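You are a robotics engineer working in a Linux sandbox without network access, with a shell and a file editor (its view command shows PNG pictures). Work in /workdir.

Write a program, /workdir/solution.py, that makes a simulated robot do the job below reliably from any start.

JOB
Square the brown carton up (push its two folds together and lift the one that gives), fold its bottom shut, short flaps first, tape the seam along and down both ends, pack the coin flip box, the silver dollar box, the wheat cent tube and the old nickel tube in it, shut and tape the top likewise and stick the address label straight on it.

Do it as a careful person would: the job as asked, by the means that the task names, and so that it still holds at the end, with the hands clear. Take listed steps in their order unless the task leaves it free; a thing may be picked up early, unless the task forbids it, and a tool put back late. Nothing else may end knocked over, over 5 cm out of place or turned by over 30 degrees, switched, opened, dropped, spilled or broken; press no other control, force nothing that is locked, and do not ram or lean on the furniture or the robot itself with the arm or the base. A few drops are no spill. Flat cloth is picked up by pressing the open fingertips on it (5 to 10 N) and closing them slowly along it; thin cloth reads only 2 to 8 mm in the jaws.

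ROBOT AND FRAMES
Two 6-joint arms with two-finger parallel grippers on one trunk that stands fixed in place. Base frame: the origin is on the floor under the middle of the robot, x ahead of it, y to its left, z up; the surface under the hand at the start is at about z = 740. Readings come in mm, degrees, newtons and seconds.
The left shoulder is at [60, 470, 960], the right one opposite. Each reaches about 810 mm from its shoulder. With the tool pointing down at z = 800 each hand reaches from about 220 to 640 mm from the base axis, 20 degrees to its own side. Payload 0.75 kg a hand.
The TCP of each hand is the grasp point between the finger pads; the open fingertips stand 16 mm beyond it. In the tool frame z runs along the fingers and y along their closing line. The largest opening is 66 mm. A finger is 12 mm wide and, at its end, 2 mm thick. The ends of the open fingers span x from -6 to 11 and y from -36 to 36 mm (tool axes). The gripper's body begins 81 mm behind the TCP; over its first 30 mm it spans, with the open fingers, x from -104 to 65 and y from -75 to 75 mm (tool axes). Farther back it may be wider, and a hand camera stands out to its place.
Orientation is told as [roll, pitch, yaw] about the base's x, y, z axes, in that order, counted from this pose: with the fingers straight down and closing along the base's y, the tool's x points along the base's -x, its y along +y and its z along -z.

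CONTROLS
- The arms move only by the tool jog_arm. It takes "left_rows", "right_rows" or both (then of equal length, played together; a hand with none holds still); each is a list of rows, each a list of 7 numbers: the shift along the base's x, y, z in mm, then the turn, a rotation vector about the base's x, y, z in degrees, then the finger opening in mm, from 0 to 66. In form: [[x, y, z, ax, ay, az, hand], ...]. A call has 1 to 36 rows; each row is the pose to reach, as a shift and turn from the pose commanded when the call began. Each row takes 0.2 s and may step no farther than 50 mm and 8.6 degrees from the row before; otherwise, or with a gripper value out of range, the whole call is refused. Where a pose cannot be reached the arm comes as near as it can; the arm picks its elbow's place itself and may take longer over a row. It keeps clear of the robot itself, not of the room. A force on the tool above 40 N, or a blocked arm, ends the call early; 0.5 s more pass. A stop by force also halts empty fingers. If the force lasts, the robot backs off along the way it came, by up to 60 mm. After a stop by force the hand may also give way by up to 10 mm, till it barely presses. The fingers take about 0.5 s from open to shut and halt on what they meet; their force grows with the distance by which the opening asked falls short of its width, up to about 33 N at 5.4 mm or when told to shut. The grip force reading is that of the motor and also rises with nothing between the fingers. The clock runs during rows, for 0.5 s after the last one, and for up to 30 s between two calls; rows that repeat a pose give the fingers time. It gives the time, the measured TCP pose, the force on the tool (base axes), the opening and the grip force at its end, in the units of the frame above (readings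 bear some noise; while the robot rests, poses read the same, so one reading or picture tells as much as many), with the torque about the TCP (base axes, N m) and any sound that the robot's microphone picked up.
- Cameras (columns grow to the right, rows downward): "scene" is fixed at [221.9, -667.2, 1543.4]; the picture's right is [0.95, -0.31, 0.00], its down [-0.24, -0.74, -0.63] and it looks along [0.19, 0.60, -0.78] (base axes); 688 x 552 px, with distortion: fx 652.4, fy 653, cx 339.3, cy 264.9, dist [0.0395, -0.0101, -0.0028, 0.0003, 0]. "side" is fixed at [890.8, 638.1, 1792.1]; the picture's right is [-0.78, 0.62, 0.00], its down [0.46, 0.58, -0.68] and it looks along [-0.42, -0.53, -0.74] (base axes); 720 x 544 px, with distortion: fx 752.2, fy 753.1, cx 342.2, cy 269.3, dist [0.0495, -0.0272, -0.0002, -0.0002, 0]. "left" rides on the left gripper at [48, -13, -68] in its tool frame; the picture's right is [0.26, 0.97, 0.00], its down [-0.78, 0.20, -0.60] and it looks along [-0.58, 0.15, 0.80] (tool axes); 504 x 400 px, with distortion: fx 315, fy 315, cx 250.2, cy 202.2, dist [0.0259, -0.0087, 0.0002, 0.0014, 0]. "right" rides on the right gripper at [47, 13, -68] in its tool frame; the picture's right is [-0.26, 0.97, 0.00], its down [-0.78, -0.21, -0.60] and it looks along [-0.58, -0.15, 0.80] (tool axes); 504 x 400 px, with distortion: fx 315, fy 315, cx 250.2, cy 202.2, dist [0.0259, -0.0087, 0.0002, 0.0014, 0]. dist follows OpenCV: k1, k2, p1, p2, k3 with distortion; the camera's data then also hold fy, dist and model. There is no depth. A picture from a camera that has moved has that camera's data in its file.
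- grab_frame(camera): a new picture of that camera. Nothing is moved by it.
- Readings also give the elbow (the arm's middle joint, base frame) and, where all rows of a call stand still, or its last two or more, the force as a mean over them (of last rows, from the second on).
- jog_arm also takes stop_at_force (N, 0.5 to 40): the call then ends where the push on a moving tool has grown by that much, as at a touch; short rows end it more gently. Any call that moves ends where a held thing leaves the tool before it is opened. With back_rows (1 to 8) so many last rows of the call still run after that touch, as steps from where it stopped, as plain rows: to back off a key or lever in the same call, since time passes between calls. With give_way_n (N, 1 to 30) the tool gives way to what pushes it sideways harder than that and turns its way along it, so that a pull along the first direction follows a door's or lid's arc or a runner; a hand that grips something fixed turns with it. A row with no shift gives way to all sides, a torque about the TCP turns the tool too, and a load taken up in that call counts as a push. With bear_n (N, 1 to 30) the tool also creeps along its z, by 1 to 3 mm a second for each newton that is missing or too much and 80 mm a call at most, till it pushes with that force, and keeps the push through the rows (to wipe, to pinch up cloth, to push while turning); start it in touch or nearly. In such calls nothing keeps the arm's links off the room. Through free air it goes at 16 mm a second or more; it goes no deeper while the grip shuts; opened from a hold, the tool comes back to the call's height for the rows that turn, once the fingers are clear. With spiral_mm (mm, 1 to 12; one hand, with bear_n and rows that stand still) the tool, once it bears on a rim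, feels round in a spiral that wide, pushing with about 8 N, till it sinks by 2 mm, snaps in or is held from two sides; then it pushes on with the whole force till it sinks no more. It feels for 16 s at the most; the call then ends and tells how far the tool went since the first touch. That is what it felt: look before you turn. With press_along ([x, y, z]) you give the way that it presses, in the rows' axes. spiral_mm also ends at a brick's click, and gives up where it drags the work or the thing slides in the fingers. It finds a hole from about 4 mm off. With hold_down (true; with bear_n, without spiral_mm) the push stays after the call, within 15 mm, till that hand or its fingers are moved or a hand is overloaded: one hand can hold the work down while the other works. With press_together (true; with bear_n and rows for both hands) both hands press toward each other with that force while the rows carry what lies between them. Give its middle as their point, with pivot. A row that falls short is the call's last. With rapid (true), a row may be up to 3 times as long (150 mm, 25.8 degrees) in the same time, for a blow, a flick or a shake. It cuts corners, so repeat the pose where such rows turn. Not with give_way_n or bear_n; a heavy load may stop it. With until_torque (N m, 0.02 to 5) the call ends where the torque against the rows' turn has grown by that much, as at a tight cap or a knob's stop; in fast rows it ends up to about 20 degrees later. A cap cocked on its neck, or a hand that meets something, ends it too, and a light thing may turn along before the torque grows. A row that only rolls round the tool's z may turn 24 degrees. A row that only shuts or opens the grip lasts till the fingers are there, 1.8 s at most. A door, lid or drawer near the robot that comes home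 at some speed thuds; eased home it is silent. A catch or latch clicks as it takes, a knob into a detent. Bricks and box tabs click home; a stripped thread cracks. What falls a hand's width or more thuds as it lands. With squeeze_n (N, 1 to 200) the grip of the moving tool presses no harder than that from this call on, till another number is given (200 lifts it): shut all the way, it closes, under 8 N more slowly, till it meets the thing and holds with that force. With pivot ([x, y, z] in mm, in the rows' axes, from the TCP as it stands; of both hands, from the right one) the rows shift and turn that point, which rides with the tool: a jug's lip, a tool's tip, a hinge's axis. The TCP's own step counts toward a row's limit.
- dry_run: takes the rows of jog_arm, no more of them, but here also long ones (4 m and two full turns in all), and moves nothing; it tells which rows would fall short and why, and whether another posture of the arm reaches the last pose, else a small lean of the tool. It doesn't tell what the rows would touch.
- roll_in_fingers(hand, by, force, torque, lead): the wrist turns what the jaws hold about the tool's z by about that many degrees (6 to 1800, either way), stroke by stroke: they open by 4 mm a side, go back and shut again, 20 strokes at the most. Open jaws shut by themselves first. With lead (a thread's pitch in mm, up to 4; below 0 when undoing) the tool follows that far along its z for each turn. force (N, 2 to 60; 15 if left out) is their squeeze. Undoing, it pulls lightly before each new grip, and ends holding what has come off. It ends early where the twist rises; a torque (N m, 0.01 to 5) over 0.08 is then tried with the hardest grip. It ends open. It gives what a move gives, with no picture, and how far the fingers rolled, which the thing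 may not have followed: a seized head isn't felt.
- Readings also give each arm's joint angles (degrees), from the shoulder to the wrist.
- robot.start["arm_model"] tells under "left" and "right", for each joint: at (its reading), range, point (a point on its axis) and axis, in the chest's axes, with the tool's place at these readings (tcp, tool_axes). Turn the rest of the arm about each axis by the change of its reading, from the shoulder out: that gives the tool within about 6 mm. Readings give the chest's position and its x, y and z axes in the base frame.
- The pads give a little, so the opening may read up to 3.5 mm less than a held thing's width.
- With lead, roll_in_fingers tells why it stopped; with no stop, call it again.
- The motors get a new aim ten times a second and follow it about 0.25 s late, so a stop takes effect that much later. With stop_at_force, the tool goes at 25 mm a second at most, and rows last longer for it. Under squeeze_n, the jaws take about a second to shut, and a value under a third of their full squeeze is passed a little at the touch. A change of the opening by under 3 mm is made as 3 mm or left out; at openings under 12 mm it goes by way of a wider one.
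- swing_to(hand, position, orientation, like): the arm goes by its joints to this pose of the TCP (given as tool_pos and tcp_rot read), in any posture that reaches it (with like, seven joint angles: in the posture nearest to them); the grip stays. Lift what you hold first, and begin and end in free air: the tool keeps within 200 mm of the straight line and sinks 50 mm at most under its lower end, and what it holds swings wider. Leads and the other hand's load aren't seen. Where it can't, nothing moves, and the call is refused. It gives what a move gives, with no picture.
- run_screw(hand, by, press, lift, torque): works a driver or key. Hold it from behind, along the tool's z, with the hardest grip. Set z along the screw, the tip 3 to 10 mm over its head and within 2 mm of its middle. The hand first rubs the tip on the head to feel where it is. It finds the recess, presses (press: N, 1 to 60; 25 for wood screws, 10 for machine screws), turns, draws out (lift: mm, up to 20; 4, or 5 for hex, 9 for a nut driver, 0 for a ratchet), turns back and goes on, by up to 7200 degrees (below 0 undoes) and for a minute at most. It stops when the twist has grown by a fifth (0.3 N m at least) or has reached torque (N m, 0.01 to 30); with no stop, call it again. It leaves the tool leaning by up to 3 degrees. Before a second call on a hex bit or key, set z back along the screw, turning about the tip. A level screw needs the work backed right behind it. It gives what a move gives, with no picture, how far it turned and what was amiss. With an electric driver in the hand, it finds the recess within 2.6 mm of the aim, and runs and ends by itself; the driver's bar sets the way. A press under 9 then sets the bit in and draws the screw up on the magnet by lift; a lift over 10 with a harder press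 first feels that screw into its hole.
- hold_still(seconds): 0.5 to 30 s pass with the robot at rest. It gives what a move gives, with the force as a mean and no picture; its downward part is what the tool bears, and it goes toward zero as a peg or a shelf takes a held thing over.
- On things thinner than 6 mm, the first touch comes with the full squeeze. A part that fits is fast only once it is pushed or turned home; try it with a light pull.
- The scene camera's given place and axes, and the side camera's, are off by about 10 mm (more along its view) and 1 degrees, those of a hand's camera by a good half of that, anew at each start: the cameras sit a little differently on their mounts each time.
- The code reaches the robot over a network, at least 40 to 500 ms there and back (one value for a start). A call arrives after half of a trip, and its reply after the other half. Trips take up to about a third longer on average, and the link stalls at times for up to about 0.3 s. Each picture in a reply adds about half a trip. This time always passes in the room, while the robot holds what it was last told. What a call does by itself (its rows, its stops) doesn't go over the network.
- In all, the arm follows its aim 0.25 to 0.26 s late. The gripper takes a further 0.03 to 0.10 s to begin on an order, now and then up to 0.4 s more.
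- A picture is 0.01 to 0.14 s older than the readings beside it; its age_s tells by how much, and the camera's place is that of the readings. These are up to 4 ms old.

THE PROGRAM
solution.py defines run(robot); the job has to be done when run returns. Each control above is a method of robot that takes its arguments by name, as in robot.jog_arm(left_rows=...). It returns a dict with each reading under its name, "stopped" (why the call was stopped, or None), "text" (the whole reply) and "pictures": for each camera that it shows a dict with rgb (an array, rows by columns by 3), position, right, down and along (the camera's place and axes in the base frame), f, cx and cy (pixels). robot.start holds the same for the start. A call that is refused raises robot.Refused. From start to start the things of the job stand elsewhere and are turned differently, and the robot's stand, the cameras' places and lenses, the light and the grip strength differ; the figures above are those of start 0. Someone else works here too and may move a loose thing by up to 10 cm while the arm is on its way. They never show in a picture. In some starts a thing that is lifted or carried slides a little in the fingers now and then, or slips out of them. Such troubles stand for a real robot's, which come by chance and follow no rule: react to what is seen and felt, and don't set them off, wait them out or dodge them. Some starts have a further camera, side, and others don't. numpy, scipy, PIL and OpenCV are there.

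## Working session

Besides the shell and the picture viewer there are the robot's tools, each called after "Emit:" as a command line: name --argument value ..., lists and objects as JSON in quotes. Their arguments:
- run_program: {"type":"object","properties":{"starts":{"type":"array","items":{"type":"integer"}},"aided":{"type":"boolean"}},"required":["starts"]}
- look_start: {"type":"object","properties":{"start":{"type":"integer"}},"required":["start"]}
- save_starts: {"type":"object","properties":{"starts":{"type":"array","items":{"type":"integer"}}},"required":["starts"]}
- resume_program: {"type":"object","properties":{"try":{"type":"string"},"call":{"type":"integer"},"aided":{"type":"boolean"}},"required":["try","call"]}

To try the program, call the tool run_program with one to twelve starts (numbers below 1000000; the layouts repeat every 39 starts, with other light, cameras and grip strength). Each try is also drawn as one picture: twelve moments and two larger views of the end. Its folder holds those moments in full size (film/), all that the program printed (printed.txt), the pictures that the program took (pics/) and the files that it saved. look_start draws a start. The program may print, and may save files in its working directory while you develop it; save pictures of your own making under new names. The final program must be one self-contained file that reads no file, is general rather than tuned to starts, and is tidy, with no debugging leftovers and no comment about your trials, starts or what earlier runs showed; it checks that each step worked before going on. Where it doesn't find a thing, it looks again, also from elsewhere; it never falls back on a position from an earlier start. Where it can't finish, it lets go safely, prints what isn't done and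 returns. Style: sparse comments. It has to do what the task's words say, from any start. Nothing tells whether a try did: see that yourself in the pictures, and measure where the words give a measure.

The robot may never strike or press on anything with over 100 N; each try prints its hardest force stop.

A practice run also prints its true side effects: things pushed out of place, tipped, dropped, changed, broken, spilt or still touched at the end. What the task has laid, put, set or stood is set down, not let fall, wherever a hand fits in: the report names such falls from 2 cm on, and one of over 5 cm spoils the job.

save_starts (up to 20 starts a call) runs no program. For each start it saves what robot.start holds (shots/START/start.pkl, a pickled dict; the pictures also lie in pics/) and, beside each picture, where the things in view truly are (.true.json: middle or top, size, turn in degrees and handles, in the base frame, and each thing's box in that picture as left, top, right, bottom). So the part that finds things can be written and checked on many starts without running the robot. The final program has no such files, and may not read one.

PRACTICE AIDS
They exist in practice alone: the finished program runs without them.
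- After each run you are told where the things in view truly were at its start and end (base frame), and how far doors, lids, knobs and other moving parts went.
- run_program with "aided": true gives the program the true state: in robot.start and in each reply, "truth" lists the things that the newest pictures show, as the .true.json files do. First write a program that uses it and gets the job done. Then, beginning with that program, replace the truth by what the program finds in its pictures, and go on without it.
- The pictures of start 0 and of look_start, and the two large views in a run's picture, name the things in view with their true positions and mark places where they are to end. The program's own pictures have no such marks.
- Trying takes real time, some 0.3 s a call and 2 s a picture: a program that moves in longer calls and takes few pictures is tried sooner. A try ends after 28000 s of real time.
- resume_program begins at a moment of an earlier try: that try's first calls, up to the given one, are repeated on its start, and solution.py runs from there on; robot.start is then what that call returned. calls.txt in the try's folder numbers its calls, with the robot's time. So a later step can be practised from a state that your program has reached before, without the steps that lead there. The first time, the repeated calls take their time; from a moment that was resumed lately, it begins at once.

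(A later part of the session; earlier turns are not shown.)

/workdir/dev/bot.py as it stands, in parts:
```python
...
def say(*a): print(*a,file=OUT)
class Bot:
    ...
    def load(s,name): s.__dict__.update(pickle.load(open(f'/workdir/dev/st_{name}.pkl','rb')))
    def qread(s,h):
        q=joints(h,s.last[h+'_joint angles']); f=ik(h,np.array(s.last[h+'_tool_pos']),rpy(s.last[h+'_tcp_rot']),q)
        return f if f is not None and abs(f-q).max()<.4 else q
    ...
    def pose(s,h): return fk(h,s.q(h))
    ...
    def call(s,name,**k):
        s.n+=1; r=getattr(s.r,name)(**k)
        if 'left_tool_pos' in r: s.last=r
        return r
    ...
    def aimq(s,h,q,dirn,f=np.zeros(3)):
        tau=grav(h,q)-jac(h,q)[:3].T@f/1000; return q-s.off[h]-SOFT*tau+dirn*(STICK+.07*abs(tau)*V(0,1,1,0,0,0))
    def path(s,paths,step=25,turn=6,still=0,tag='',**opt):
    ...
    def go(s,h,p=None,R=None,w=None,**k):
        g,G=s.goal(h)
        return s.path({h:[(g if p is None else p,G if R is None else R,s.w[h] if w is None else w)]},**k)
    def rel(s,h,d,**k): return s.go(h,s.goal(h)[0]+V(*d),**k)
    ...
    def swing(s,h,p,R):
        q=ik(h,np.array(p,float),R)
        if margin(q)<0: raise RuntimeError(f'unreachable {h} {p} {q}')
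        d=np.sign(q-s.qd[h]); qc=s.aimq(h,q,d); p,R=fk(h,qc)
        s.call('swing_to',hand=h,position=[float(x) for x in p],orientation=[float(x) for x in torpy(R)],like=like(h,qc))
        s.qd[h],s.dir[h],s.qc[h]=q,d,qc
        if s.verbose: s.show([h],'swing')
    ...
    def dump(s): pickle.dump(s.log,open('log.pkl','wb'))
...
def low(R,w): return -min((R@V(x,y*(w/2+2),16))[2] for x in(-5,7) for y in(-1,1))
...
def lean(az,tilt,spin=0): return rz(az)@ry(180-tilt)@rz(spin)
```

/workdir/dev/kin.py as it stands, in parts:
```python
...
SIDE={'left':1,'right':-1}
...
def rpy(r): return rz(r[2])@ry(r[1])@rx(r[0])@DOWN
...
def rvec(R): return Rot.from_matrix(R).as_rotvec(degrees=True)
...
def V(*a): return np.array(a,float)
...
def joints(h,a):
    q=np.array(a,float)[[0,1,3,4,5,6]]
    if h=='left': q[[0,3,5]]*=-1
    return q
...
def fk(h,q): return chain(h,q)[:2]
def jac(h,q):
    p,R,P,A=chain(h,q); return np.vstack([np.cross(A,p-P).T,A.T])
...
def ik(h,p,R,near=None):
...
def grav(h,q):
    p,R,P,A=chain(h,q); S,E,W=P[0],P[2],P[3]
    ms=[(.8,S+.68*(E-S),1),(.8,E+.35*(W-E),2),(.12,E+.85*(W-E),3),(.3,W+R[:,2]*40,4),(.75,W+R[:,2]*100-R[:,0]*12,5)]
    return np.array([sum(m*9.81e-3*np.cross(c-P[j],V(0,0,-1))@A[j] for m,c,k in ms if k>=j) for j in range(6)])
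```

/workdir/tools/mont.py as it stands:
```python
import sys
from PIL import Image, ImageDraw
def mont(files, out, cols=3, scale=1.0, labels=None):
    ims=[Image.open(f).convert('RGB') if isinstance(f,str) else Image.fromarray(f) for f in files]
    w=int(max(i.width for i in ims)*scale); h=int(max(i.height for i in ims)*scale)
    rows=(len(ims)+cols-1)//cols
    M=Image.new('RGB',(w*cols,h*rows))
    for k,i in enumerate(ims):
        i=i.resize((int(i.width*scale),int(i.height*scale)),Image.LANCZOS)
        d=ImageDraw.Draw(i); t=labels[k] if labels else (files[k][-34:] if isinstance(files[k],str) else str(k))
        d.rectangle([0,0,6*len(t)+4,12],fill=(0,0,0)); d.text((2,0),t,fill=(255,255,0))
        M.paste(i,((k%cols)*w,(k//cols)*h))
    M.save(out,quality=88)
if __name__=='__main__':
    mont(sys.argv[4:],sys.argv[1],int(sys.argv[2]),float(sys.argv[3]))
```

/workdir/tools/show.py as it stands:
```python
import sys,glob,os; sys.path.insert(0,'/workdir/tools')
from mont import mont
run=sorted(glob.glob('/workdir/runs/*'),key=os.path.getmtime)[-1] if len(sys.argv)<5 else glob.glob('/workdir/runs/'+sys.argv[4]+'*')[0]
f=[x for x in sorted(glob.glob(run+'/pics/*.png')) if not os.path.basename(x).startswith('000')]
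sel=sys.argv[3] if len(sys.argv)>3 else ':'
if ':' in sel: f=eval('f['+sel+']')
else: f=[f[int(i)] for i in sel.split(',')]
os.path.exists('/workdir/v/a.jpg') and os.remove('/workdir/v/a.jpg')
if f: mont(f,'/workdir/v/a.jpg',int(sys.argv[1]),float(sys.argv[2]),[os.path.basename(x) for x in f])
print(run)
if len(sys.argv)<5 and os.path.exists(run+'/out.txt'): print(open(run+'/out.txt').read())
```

```bash
cd /workdir; python3 - <<'EOF'
import sys,pickle,glob; sys.path[:0]=['/workdir/dev']
from kin import *
np.set_printoptions(precision=3,suppress=True,linewidth=170)
E=[e for s in (0,18,1) for e in pickle.load(open(f'runs/005_start{s}/log.pkl','rb')) if e['kind']=='pic' and e['cam'] in SIDE]
for h in SIDE:
    X=[];Y=[];G=[]
    for e in E:
        if e['cam']!=h: continue
        l=e['last']; q=ik(h,np.array(l[h+'_tool_pos']),rpy(l[h+'_tcp_rot']),joints(h,l[h+'_joint angles'])); qc=ik(h,*e['cmd'][h],q)
        X.append(jac(h,q).T@np.r_[np.array(l[h+'_mean force'])/1000,l[h+'_torque']]); Y.append(q-qc); G.append(grav(h,q))
    X,Y,G=map(np.array,(X,Y,G))
    for j in range(6):
        A=np.c_[X[:,j],G[:,j],np.ones(len(X))]; x=np.linalg.lstsq(A,Y[:,j],rcond=None)[0]; print(h,j,x,np.std(Y[:,j]-A@x).round(3),np.std(Y[:,j]).round(2),'X sd',X[:,j].std().round(2))
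EOF
```

```text
left 0 [-0.083  0.    -0.011] 0.108 0.11 X sd 0.44
left 1 [ 0.21  -0.057  1.31 ] 0.553 0.57 X sd 0.43
left 2 [0.234 0.051 0.183] 0.191 0.36 X sd 1.29
left 3 [ 0.06   0.873 -0.132] 0.187 0.26 X sd 0.15
left 4 [-0.032  0.563  0.038] 0.22 0.25 X sd 0.97
left 5 [ 0.192  0.545 -0.032] 0.239 0.24 X sd 0.03
right 0 [-0.05   0.     0.052] 0.11 0.11 X sd 0.35
right 1 [ 0.197 -0.117  1.707] 0.522 0.56 X sd 0.37
right 2 [0.217 0.065 0.119] 0.206 0.38 X sd 1.46
right 3 [-0.065  0.958  0.009] 0.159 0.32 X sd 0.09
right 4 [-0.036  0.802  0.075] 0.171 0.22 X sd 1.01
right 5 [-0.434  2.571  0.003] 0.26 0.27 X sd 0.03
```

```bash
cd /workdir; cat > solution.py <<'EOF'
import sys; sys.path.insert(0,'/workdir/dev')
from bot import *
def run(robot):
    b=Bot(robot,0); b.verbose=False
    for h,p,R in(('right',V(330,-490,740),lean(-20,0,0)),('right',V(280,-60,740),lean(20,25,40)),('left',V(440,0,740),lean(-60,25,0)),('left',V(500,330,740),lean(-70,10,30))):
        b.swing(h,p+120*Z,R); b.go(h,p+(low(R,0)+15)*Z,R,0)
        for z in(6,3,1,-1,-3,-6):
            b.go(h,p+(low(R,0)+z)*Z,R,0,still=2); say(h,z,(b.pose(h)[0][2]-740-low(R,0)).round(1),b.last[h+'_mean force'])
        q=b.qd[h]; J=jac(h,q)[:3]/1000; qc0=b.aimq(h,q,0)
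        K=V(.7,.22,.25,.9,.5,1.8)
        for f in((0,0,-12),(0,0,-22),(12,0,-22),(0,12,-22),(-12,0,-22),(0,-12,-22),(8,8,-22),(-8,-8,-22),(0,0,-15),(0,0,0)):
            qc=qc0+K*(J.T@V(*f)); p0,R0=fk(h,b.qc[h]); p1,R1=fk(h,qc); rows=[[float(x) for x in(*(p1-p0)*min(k,4)/4,*rvec(R1@R0.T)*min(k,4)/4,0)] for k in range(1,8)]
            r=b.call('jog_arm',**{h+'_rows':rows}); b.qc[h]=qc if not r['stopped'] else b.qread(h)
            b.log.append(dict(kind='move',h=h,qc=qc,q=b.qread(h),F=r.get(h+'_mean force',r[h+'_contact_force']),T=r[h+'_torque'],stop=r['stopped']))
            say(f,r.get(h+'_mean force'),b.pose(h)[0]-fk(h,q)[0],r['stopped'])
        b.rel(h,(0,0,150)); b.swing(h,V(330,430*SIDE[h],1050),rpy([0,0,0]))
    b.dump()
EOF
```

```text
(no output)
```

Emit:
run_program --starts '[0]'

```text
start 0: the program ran to its end; ended at 134 s after 80 calls; force stops 4, the hardest at 47 N; side effects: none; picture: runs/011_start0/film.png
truly, at the start (base frame, mm): brown carton middle [442.0, -169.0, 742.0], turned -94.0 degrees; coin flip box middle [390.0, 138.0, 768.0], turned -101.0 degrees; brown carton inside top [400.0, -166.0, 818.0], turned -94.0 degrees; silver dollar box middle [300.0, 156.0, 761.0], turned -101.0 degrees; wheat cent tube middle [376.0, 288.0, 762.0], turned -101.0 degrees; old nickel tube middle [364.0, 229.0, 762.0], turned -101.0 degrees; address label middle [564.0, 96.0, 815.0], turned -111.0 degrees; goods board middle [360.0, 207.0, 744.0], turned -101.0 degrees; brown carton left bottom flap middle [362.0, -129.0, 748.0], turned to 0.0 degrees (shut 90.0, open 0.0); brown carton front bottom flap middle [356.0, -164.0, 742.0], turned to 0.0 degrees (shut 90.0, open 0.0); brown carton left wall middle [444.0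, -134.0, 748.0], turned to 2.0 degrees (shut 90.0, open 0.0); brown carton back bottom flap middle [347.0, -313.0, 751.0], turned to 0.0 degrees (shut 90.0, open 0.0); brown carton back wall middle [433.0, -319.0, 751.0], turned to 178.0 degrees (shut 90.0, open 0.0); label feeder middle [588.0, 87.0, 777.0], turned -111.0 degrees; brown carton left top flap middle [526.0, -139.0, 748.0], turned to 0.0 degrees (shut 90.0, open 0.0); brown carton right bottom flap middle [348.0, -349.0, 744.0], turned to -0.0 degrees (shut 90.0, open 0.0)
truly, at the end (base frame, mm): brown carton middle [442.0, -169.0, 742.0], turned -94.0 degrees; coin flip box middle [390.0, 138.0, 768.0], turned -101.0 degrees; brown carton inside top [400.0, -166.0, 818.0], turned -94.0 degrees; silver dollar box middle [300.0, 156.0, 761.0], turned -101.0 degrees; wheat cent tube middle [376.0, 288.0, 762.0], turned -101.0 degrees; old nickel tube middle [364.0, 229.0, 762.0], turned -101.0 degrees; address label middle [564.0, 96.0, 815.0], turned -111.0 degrees; brown carton right bottom flap middle [348.0, -349.0, 744.0], turned to -0.0 degrees (shut 90.0, open 0.0); brown carton back bottom flap middle [347.0, -313.0, 751.0], turned to 0.0 degrees (shut 90.0, open 0.0); brown carton right wall middle [431.0, -354.0, 744.0], turned to 2.0 degrees (shut 90.0, open 0.0); brown carton back wall middle [433.0, -319.0, 751.0], turned to 178.0 degrees (shut 90.0, open 0.0); red tape gun middle [464.0, -579.0, 769.0], turned 16.0 degrees; brown carton right top flap middle [513.0, -359.0, 744.0], turned to -0.0 degrees (shut 90.0, open 0.0); brown carton back top flap middle [519.0, -324.0, 751.0], turned to 0.0 degrees (shut 90.0, open 0.0); goods board middle [360.0, 207.0, 744.0], turned -101.0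 degrees; brown carton front bottom flap middle [356.0, -164.0, 742.0], turned to 0.0 degrees (shut 90.0, open 0.0)
truly, parts that move: brown carton left bottom flap turns from 90 (shut) to 0 (open) degrees: 0 at the start, 0 to 0 on the way, 0 at the end; brown carton front bottom flap turns from 90 (shut) to 0 (open) degrees: 0 at the start, 0 to 0 on the way, 0 at the end; brown carton left wall turns from 90 (shut) to 0 (open) degrees: 2 at the start, 2 to 2 on the way, 2 at the end; brown carton back bottom flap turns from 90 (shut) to 0 (open) degrees: 0 at the start, 0 to 0 on the way, 0 at the end; brown carton back wall turns from 90 (shut) to 0 (open) degrees: 178 at the start, 178 to 178 on the way, 178 at the end; brown carton left top flap turns from 90 (shut) to 0 (open) degrees: 0 at the start, 0 to 0 on the way, 0 at the end; brown carton right bottom flap turns from 90 (shut) to 0 (open) degrees: -0 at the start, -0 to -0 on the way, -0 at the end; brown carton right wall turns from 90 (shut) to 0 (open) degrees: 2 at the start, 2 to 2 on the way, 2 at the end
```

```bash
cd /workdir; python3 tools/show.py 3 0.7 -3: | cut -c1-100; python3 tools/kp.py
```

```text
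/workdir/runs/011_start0
right 6 6.4 [1.06, 0.14, 2.22]
right 3 2.7 [0.79, -0.05, 1.84]
right 1 1.3 [0.14, -0.23, 2.29]
right -1 -0.9 [0.04, -0.23, 2.68]
right -3 -1.6 [-2.63, -0.64, 10.5]
right -6 -1.9 [-6.79, -0.72, 25.0]
(0, 0, -12) [-5.29, -0.71, 32.25] [-0.4 -1.1  4. ] None
(0, 0, -22) None [-0.1  0.7  4.4] stopped in row 5 (right hand): the force on the tool passed its li
(12, 0, -22) [-18.65, 2.14, 32.27] [0.5 0.1 4.1] None
(0, 12, -22) None [0.2 0.6 4.5] stopped in row 3 (right hand): the force on the tool passed its limi
(-12, 0, -22) [9.47, 0.36, 30.53] [0.3 0.5 4.1] None
(0, -12, -22) [-5.49, 9.33, 29.4] [ 0.2 -0.2  4.1] None
(8, 8, -22) [-14.95, -4.4, 34.61] [0.6 0.2 4.1] None
(-8, -8, -22) [3.74, 7.94, 35.66] [ 0.3 -0.1  4. ] None
(0, 0, -15) [-6.7, 1.32, 28.62] [0.4 0.1 4.2] None
(0, 0, 0) [-7.07, 0.41, 17.3] [0.3 0.2 4.4] None
right 6 5.6 [-0.38, -1.18, 1.61]
right 3 2.1 [-1.18, -2.3, 2.15]
right 1 0.9 [-0.78, -0.9, 2.35]
right -1 0.5 [-1.05, -2.67, 4.03]
right -3 0.5 [-3.57, -5.94, 9.6]
right -6 0.5 [-6.0, -9.91, 15.89]
(0, 0, -12) [-4.56, -7.28, 23.47] [-1.1  1.3  6.3] None
(0, 0, -22) [-4.77, -6.66, 32.28] [-1.4  1.2  6.2] None
(12, 0, -22) [-14.47, -4.44, 30.39] [-1.2  0.9  6. ] None
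(0, 12, -22) None [-1.   2.   6.3] None
(-12, 0, -22) None [-1.   2.   6.3] None
(0, -12, -22) [-15.94, -1.99, 27.4] [-1.   0.7  5.5] None
(8, 8, -22) None [0.3 3.5 6.6] stopped in row 5 (right hand): the force on the tool passed its limit
(-8, -8, -22) None [-0.1  2.7  6. ] None
(0, 0, -15) [-2.64, -3.42, 4.43] [0.3 2.7 6. ] None
(0, 0, 0) [-0.04, 0.1, -3.22] [ 6.1  9.7 11.1] None
left 6 5.5 [-1.45, 1.91, 2.02]
left 3 1.9 [-4.46, 5.59, 3.32]
left 1 1.9 [-4.4, 5.4, 4.98]
left -1 1.9 [-6.26, 7.49, 7.81]
left -3 1.6 [-8.57, 10.42, 12.58]
left -6 1.6 [-9.57, 11.74, 13.62]
(0, 0, -12) [-5.05, 6.47, 21.1] [ 0.4 -0.5  7.7] None
(0, 0, -22) [-4.25, 5.8, 30.34] [ 0.5 -0.4  7.7] None
(12, 0, -22) [-13.27, 4.44, 30.19] [ 0.6 -0.6  7.6] None
(0, 12, -22) [-2.63, -7.07, 35.13] [ 0.5 -0.4  7.7] None
(-12, 0, -22) [6.76, 4.04, 32.51] [ 0.5 -0.2  7.8] None
(0, -12, -22) [-2.45, 13.7, 26.85] [ 0.5 -0.4  7.7] None
(8, 8, -22) [-8.57, -5.43, 29.92] [ 0.4 -0.4  7.6] None
(-8, -8, -22) [1.03, 13.14, 30.8] [ 0.5 -0.2  7.8] None
(0, 0, -15) [-4.3, 5.92, 20.29] [ 0.3 -0.5  7.8] None
(0, 0, 0) [-2.25, 2.34, 2.34] [ 1.9 -2.3  8.6] None
left 6 6.3 [0.58, -0.21, 2.2]
left 3 3.5 [1.07, -0.09, 1.86]
left 1 0.9 [-0.54, 0.43, 3.75]
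left -1 0.8 [-3.74, 1.5, 8.44]
left -3 0.7 [-6.88, 2.67, 13.42]
left -6 0.6 [-9.29, 3.25, 19.69]
(0, 0, -12) [-10.02, 3.19, 25.77] [-0.7  0.9  6.6] None
(0, 0, -22) [-6.39, 2.33, 35.65] [-0.7  1.   6.5] None
(12, 0, -22) [-18.84, 2.89, 31.71] [-0.7  0.9  6.3] None
(0, 12, -22) None [1.2 0.7 7.7] stopped in row 5 (left hand): the force on the tool passed its limit
(-12, 0, -22) [12.42, 0.11, 22.94] [-0.2  1.2  6.9] None
(0, -12, -22) [-3.17, 12.33, 20.98] [0.6 1.  6.9] None
(8, 8, -22) [-10.74, -5.92, 22.24] [1.  0.9 6.7] None
(-8, -8, -22) [5.11, 8.63, 25.16] [0.1 1.1 6.9] None
(0, 0, -15) [-4.24, 1.46, 16.21] [0.5 0.9 6.9] None
(0, 0, 0) [-3.74, 1.37, 2.86] [1.8 0.8 7.4] None

left 0 [0.803 0.   ] 0.2 1.81 43
left 1 [0.201 0.071] 0.393 1.37 43
left 2 [0.182 0.106] 0.197 0.72 43
left 3 [0.848 0.858] 0.247 0.55 43
left 4 [ 0.432 -0.027] 0.217 0.61 43
left 5 [  2.117 -50.664] 0.29 0.36 43
right 0 [0.595 0.   ] 0.588 1.11 41
right 1 [0.261 0.102] 0.54 1.29 41
right 2 [ 0.198 -0.039] 0.49 0.69 41
right 3 [1.127 0.568] 0.416 0.6 41
right 4 [ 0.419 -0.36 ] 0.31 0.6 41
right 5 [ 0.743 -8.921] 0.429 0.38 41
```

```bash
cd /workdir; ls; cat dev/kin.py; cat dev/bot.py; cat solution.py; cat tools/show.py
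```

```text
dev
pics
runs
shots
solution.py
start0
tools
v
import numpy as np
from scipy.spatial.transform import Rotation as Rot
D=np.pi/180
SIDE={'left':1,'right':-1}
DOWN=np.diag([-1.,1.,-1.])
LIM=np.array([[-175,175],[-104,70],[2,178],[-175,175],[-105,126],[-175,175]],float)
def rx(a): c,s=np.cos(a*D),np.sin(a*D); return np.array([[1,0,0],[0,c,-s],[0,s,c]])
def ry(a): c,s=np.cos(a*D),np.sin(a*D); return np.array([[c,0,s],[0,1,0],[-s,0,c]])
def rz(a): c,s=np.cos(a*D),np.sin(a*D); return np.array([[c,-s,0],[s,c,0],[0,0,1]])
def rpy(r): return rz(r[2])@ry(r[1])@rx(r[0])@DOWN
def torpy(R): return Rot.from_matrix(R@DOWN).as_euler('xyz',degrees=True)
def rvec(R): return Rot.from_matrix(R).as_rotvec(degrees=True)
def rmat(v): return Rot.from_rotvec(np.asarray(v,float),degrees=True).as_matrix()
def V(*a): return np.array(a,float)
def unit(v): v=np.asarray(v,float); return v/np.linalg.norm(v)
def shoulder(h): return V(60,470*SIDE[h],960)
def joints(h,a):
    q=np.array(a,float)[[0,1,3,4,5,6]]
    if h=='left': q[[0,3,5]]*=-1
    return q
def like(h,q):
    q=np.array(q,float)
    if h=='left': q[[0,3,5]]*=-1
    return [float(x) for x in (q[0],q[1],0,q[2],q[3],q[4],q[5])]
def chain(h,q):
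    S=shoulder(h); R=rz(q[0]); ax=[V(0,0,1),R[:,1]]; R=R@ry(q[1]); E=S+R@V(60,0,300)
    ax.append(R[:,1]); R=R@ry(q[2]); W=E+R[:,2]*300; ax.append(R[:,2]); R=R@rz(q[3]); ax.append(R[:,1])
    R=R@ry(q[4]); ax.append(R[:,2]); R=R@rz(q[5])
    return W+R[:,2]*200,R,np.array([S,S,E,W,W,W]),np.array(ax)
def fk(h,q): return chain(h,q)[:2]
def jac(h,q):
    p,R,P,A=chain(h,q); return np.vstack([np.cross(A,p-P).T,A.T])
L1=np.hypot(60,300); A1=np.arctan2(60,300)/D
def wrap(a): return (a+180)%360-180
def ik(h,p,R,near=None):
    w=p-R[:,2]*200-shoulder(h); r=np.hypot(w[0],w[1]); d=np.hypot(r,w[2])
    c=(d*d-L1*L1-9e4)/(600*L1)
    if abs(c)>1: return None
    e=np.arccos(c)/D; q1=np.arctan2(w[1],w[0])/D
    u=np.arctan2(r,w[2])/D-np.arctan2(300*np.sin(e*D),L1+300*np.cos(e*D))/D
    q2=u-A1; q3=e+A1; M=(rz(q1)@ry(q2+q3)).T@R
    q5=np.arccos(np.clip(M[2,2],-1,1))/D
    q4=np.arctan2(M[1,2],M[0,2])/D if q5>1e-3 else 0.
    out=[]
    for a,b in((q4,q5),(wrap(q4+180),-q5)):
        N=(rz(a)@ry(b)).T@M; out.append(V(q1,q2,q3,a,b,np.arctan2(N[1,0],N[0,0])/D))
    ref=V(0,0,0,0,60,0) if near is None else near
    return min(out,key=lambda q:abs(wrap(q[3]-ref[3])))
def margin(q):
    if q is None: return -99
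    return min((q-LIM[:,0]).min(),(LIM[:,1]-q).min(),q[2]-20)
def aim(h,p,tilt,spin=0,side=0):
    s=shoulder(h); az=np.arctan2(p[1]-s[1],p[0]-s[0])/D
    return rz(az+side)@ry(180-tilt)@rz(spin)
def grav(h,q):
    p,R,P,A=chain(h,q); S,E,W=P[0],P[2],P[3]
    ms=[(.8,S+.68*(E-S),1),(.8,E+.35*(W-E),2),(.12,E+.85*(W-E),3),(.3,W+R[:,2]*40,4),(.75,W+R[:,2]*100-R[:,0]*12,5)]
    return np.array([sum(m*9.81e-3*np.cross(c-P[j],V(0,0,-1))@A[j] for m,c,k in ms if k>=j) for j in range(6)])
import pickle,os,sys
from kin import *
np.set_printoptions(precision=1,suppress=True,linewidth=160)
SOFT=V(.13,.13,.1,.65,.42,1.8); STICK=V(.07,.14,.1,.12,.14,.18)
CAL={0:([.13,-.04,-.11,-.96,-.54,2.08],[-1.22,.25,-.06,2.27,.86,-.79]),18:([.45,-.14,.39,-.52,-.25,-2.01],[-.29,-.04,.11,1.63,-1.12,.69]),1:([-1.19,-.22,-.23,2.93,-.33,-1.68],[-1.69,.09,-.32,3.77,1.66,-.55])}
OUT=open('out.txt','a',buffering=1)
def say(*a): print(*a,file=OUT)
class Bot:
    def __init__(s,robot,cal=None):
        s.r=robot; s.last=robot.start; s.n=0; s.log=[]; s.verbose=True; s.truth={}
        s.off=dict(zip(SIDE,map(np.array,CAL[cal]))) if cal is not None else {h:np.zeros(6) for h in SIDE}
        s.qc={h:s.qread(h) for h in SIDE}; s.qd={h:s.qc[h]+s.off[h] for h in SIDE}; s.dir={h:np.zeros(6) for h in SIDE}; s.w={h:66. for h in SIDE}
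        for t in robot.start.get('truth',[]): s.truth[t['name']]=t
    def save(s,name):
        pickle.dump({k:v for k,v in s.__dict__.items() if k not in('r','log')},open(f'/workdir/dev/st_{name}.pkl','wb')); print('SAVED',name,'call',s.n)
    def load(s,name): s.__dict__.update(pickle.load(open(f'/workdir/dev/st_{name}.pkl','rb')))
    def qread(s,h):
        q=joints(h,s.last[h+'_joint angles']); f=ik(h,np.array(s.last[h+'_tool_pos']),rpy(s.last[h+'_tcp_rot']),q)
        return f if f is not None and abs(f-q).max()<.4 else q
    def q(s,h): return s.qread(h)+s.off[h]
    def pose(s,h): return fk(h,s.q(h))
    def goal(s,h): return fk(h,s.qd[h])
    def call(s,name,**k):
        s.n+=1; r=getattr(s.r,name)(**k)
        if 'left_tool_pos' in r: s.last=r
        return r
    def show(s,hs,tag=''):
        r=s.last
        for h in hs:
            p,R=s.pose(h); g,G=s.goal(h)
            say(f"#{s.n} t{r['t']} {tag} {h[0]} p{p} e{p-g} re{rvec(R@G.T)} F{np.array(r.get(h+'_mean force',r[h+'_contact_force']))} w{r[h+'_width']} g{r[h+'_finger_force']}",('STOP '+str(r['stopped'])) if r['stopped'] else '',*[l for l in r['text'].split('\n') if not l.startswith(('left_','right_','t:','chest','left joints','right joints','stopped','stops so far'))])
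    def aimq(s,h,q,dirn,f=np.zeros(3)):
        tau=grav(h,q)-jac(h,q)[:3].T@f/1000; return q-s.off[h]-SOFT*tau+dirn*(STICK+.07*abs(tau)*V(0,1,1,0,0,0))
    def path(s,paths,step=25,turn=6,still=0,tag='',**opt):
        m=max(len(v) for v in paths.values()); rows={h:[] for h in paths}
        s.f=getattr(s,'f',{h:np.zeros(3) for h in SIDE}); cur={h:(*s.goal(h),s.w[h],s.f[h]) for h in paths}
        for i in range(m):
            nx={}
            for h,v in paths.items():
                t=v[min(i,len(v)-1)]; nx[h]=(np.array(t[0],float),t[1],t[2] if len(t)>2 else cur[h][2],np.array(t[3],float) if len(t)>3 else np.zeros(3))
            n=max(max(1,int(np.ceil(np.linalg.norm(nx[h][0]-cur[h][0])/step-1e-6)),int(np.ceil(np.linalg.norm(rvec(nx[h][1]@cur[h][1].T))/turn-1e-6)),int(np.ceil(np.linalg.norm(nx[h][3]-cur[h][3])/3))) for h in paths)
            for h in paths:
                a,b=cur[h],nx[h]; rv=rvec(b[1]@a[1].T)
                rows[h]+=[(a[0]+(b[0]-a[0])*k/n,rmat(rv*k/n)@a[1],b[2],a[3]+(b[3]-a[3])*k/n) for k in range(1,n+1)]
            cur=nx
        plan={}
        for h in rows:
            rows[h]+=[rows[h][-1]]*still
            q=s.qd[h]; d=s.dir[h]; plan[h]=[]
            for p,R,w,f in rows[h]:
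                q2=ik(h,p,R,q)
                if margin(q2)<0: raise RuntimeError(f'unreachable {h} {p} {torpy(R)} {q2}')
                d=np.clip(d+(q2-q)/.15,-1,1); q=q2; plan[h].append((q,d,s.aimq(h,q,d,f),w,f))
        N=len(plan[h])
        for i in range(0,N,36):
            k={}
            for h in plan:
                p0,R0=fk(h,s.qc[h]); k[h+'_rows']=[]
                for q,d,qc,w,f in plan[h][i:i+36]:
                    p,R=fk(h,qc); k[h+'_rows'].append([float(x) for x in(*(p-p0),*rvec(R@R0.T),w)])
            r=s.call('jog_arm',**k,**opt)
            for h in plan: s.qd[h],s.dir[h],s.qc[h],s.w[h],s.f[h]=plan[h][min(i+35,N-1)]
            if s.verbose: s.show(plan,tag)
            for h in plan: s.log.append(dict(kind='move',h=h,qc=s.qc[h],q=s.qread(h),F=r.get(h+'_mean force',r[h+'_contact_force']),T=r[h+'_torque'],stop=r['stopped']))
            if r['stopped']:
                for h in plan: s.qd[h]=s.q(h); s.dir[h]=np.zeros(6); s.qc[h]=s.qread(h); s.f[h]=np.zeros(3)
                if not opt: raise RuntimeError(r['stopped'])
                break
        return r
    def go(s,h,p=None,R=None,w=None,**k):
        g,G=s.goal(h)
        return s.path({h:[(g if p is None else p,G if R is None else R,s.w[h] if w is None else w)]},**k)
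    def rel(s,h,d,**k): return s.go(h,s.goal(h)[0]+V(*d),**k)
    def grip(s,h,w,**k): return s.go(h,w=w,still=2,**k)
    def swing(s,h,p,R):
        q=ik(h,np.array(p,float),R)
        if margin(q)<0: raise RuntimeError(f'unreachable {h} {p} {q}')
        d=np.sign(q-s.qd[h]); qc=s.aimq(h,q,d); p,R=fk(h,qc)
        s.call('swing_to',hand=h,position=[float(x) for x in p],orientation=[float(x) for x in torpy(R)],like=like(h,qc))
        s.qd[h],s.dir[h],s.qc[h]=q,d,qc
        if s.verbose: s.show([h],'swing')
    def pic(s,c):
        r=s.call('grab_frame',camera=c); p=r['pictures'][c]
        for t in r.get('truth',[]): s.truth[t['name']]=t
        s.seen=[t['name'] for t in r.get('truth',[])]
        s.log.append(dict(kind='pic',n=s.n,cam=c,pic=p,q={h:s.q(h) for h in SIDE},last={k:v for k,v in s.last.items() if k not in('pictures','truth')},truth=r.get('truth')))
        return p
    def look(s,*cams):
        seen=set()
        for c in cams or('side',): s.pic(c); seen|=set(s.seen)
        o=[]
        for n in sorted(seen):
            t=s.truth[n]
            if 'now' in t: o.append(''.join(x[0] for x in n[13:].split()[:2])+f"={t['now']:.0f}")
            elif n in('brown carton','red tape gun'): o.append(f"{n}{[int(x) for x in t['centre']]} y{t['yaw']:.0f} t{t['tilt']}")
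        say(f'#{s.n} LOOK',', '.join(o))
    def dump(s): pickle.dump(s.log,open('log.pkl','wb'))
def frame(z,y):
    z=unit(z); y=unit(y-z*(z@y)); return np.stack([np.cross(y,z),y,z],1)
Z=V(0,0,1)
def low(R,w): return -min((R@V(x,y*(w/2+2),16))[2] for x in(-5,7) for y in(-1,1))
def hd(a): return V(np.cos(a*D),np.sin(a*D),0)
def lean(az,tilt,spin=0): return rz(az)@ry(180-tilt)@rz(spin)
import sys; sys.path.insert(0,'/workdir/dev')
from bot import *
def run(robot):
    b=Bot(robot,0); b.verbose=False
    for h,p,R in(('right',V(330,-490,740),lean(-20,0,0)),('right',V(280,-60,740),lean(20,25,40)),('left',V(440,0,740),lean(-60,25,0)),('left',V(500,330,740),lean(-70,10,30))):
        b.swing(h,p+120*Z,R); b.go(h,p+(low(R,0)+15)*Z,R,0)
        for z in(6,3,1,-1,-3,-6):
            b.go(h,p+(low(R,0)+z)*Z,R,0,still=2); say(h,z,(b.pose(h)[0][2]-740-low(R,0)).round(1),b.last[h+'_mean force'])
        q=b.qd[h]; J=jac(h,q)[:3]/1000; qc0=b.aimq(h,q,0)
        K=V(.7,.22,.25,.9,.5,1.8)
        for f in((0,0,-12),(0,0,-22),(12,0,-22),(0,12,-22),(-12,0,-22),(0,-12,-22),(8,8,-22),(-8,-8,-22),(0,0,-15),(0,0,0)):
            qc=qc0+K*(J.T@V(*f)); p0,R0=fk(h,b.qc[h]); p1,R1=fk(h,qc); rows=[[float(x) for x in(*(p1-p0)*min(k,4)/4,*rvec(R1@R0.T)*min(k,4)/4,0)] for k in range(1,8)]
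            r=b.call('jog_arm',**{h+'_rows':rows}); b.qc[h]=qc if not r['stopped'] else b.qread(h)
            b.log.append(dict(kind='move',h=h,qc=qc,q=b.qread(h),F=r.get(h+'_mean force',r[h+'_contact_force']),T=r[h+'_torque'],stop=r['stopped']))
            say(f,r.get(h+'_mean force'),b.pose(h)[0]-fk(h,q)[0],r['stopped'])
        b.rel(h,(0,0,150)); b.swing(h,V(330,430*SIDE[h],1050),rpy([0,0,0]))
    b.dump()
import sys,glob,os; sys.path.insert(0,'/workdir/tools')
from mont import mont
run=sorted(glob.glob('/workdir/runs/*'),key=os.path.getmtime)[-1] if len(sys.argv)<5 else glob.glob('/workdir/runs/'+sys.argv[4]+'*')[0]
f=[x for x in sorted(glob.glob(run+'/pics/*.png')) if not os.path.basename(x).startswith('000')]
sel=sys.argv[3] if len(sys.argv)>3 else ':'
if ':' in sel: f=eval('f['+sel+']')
else: f=[f[int(i)] for i in sel.split(',')]
os.path.exists('/workdir/v/a.jpg') and os.remove('/workdir/v/a.jpg')
if f: mont(f,'/workdir/v/a.jpg',int(sys.argv[1]),float(sys.argv[2]),[os.path.basename(x) for x in f])
print(run)
if len(sys.argv)<5 and os.path.exists(run+'/out.txt'): print(open(run+'/out.txt').read())
```

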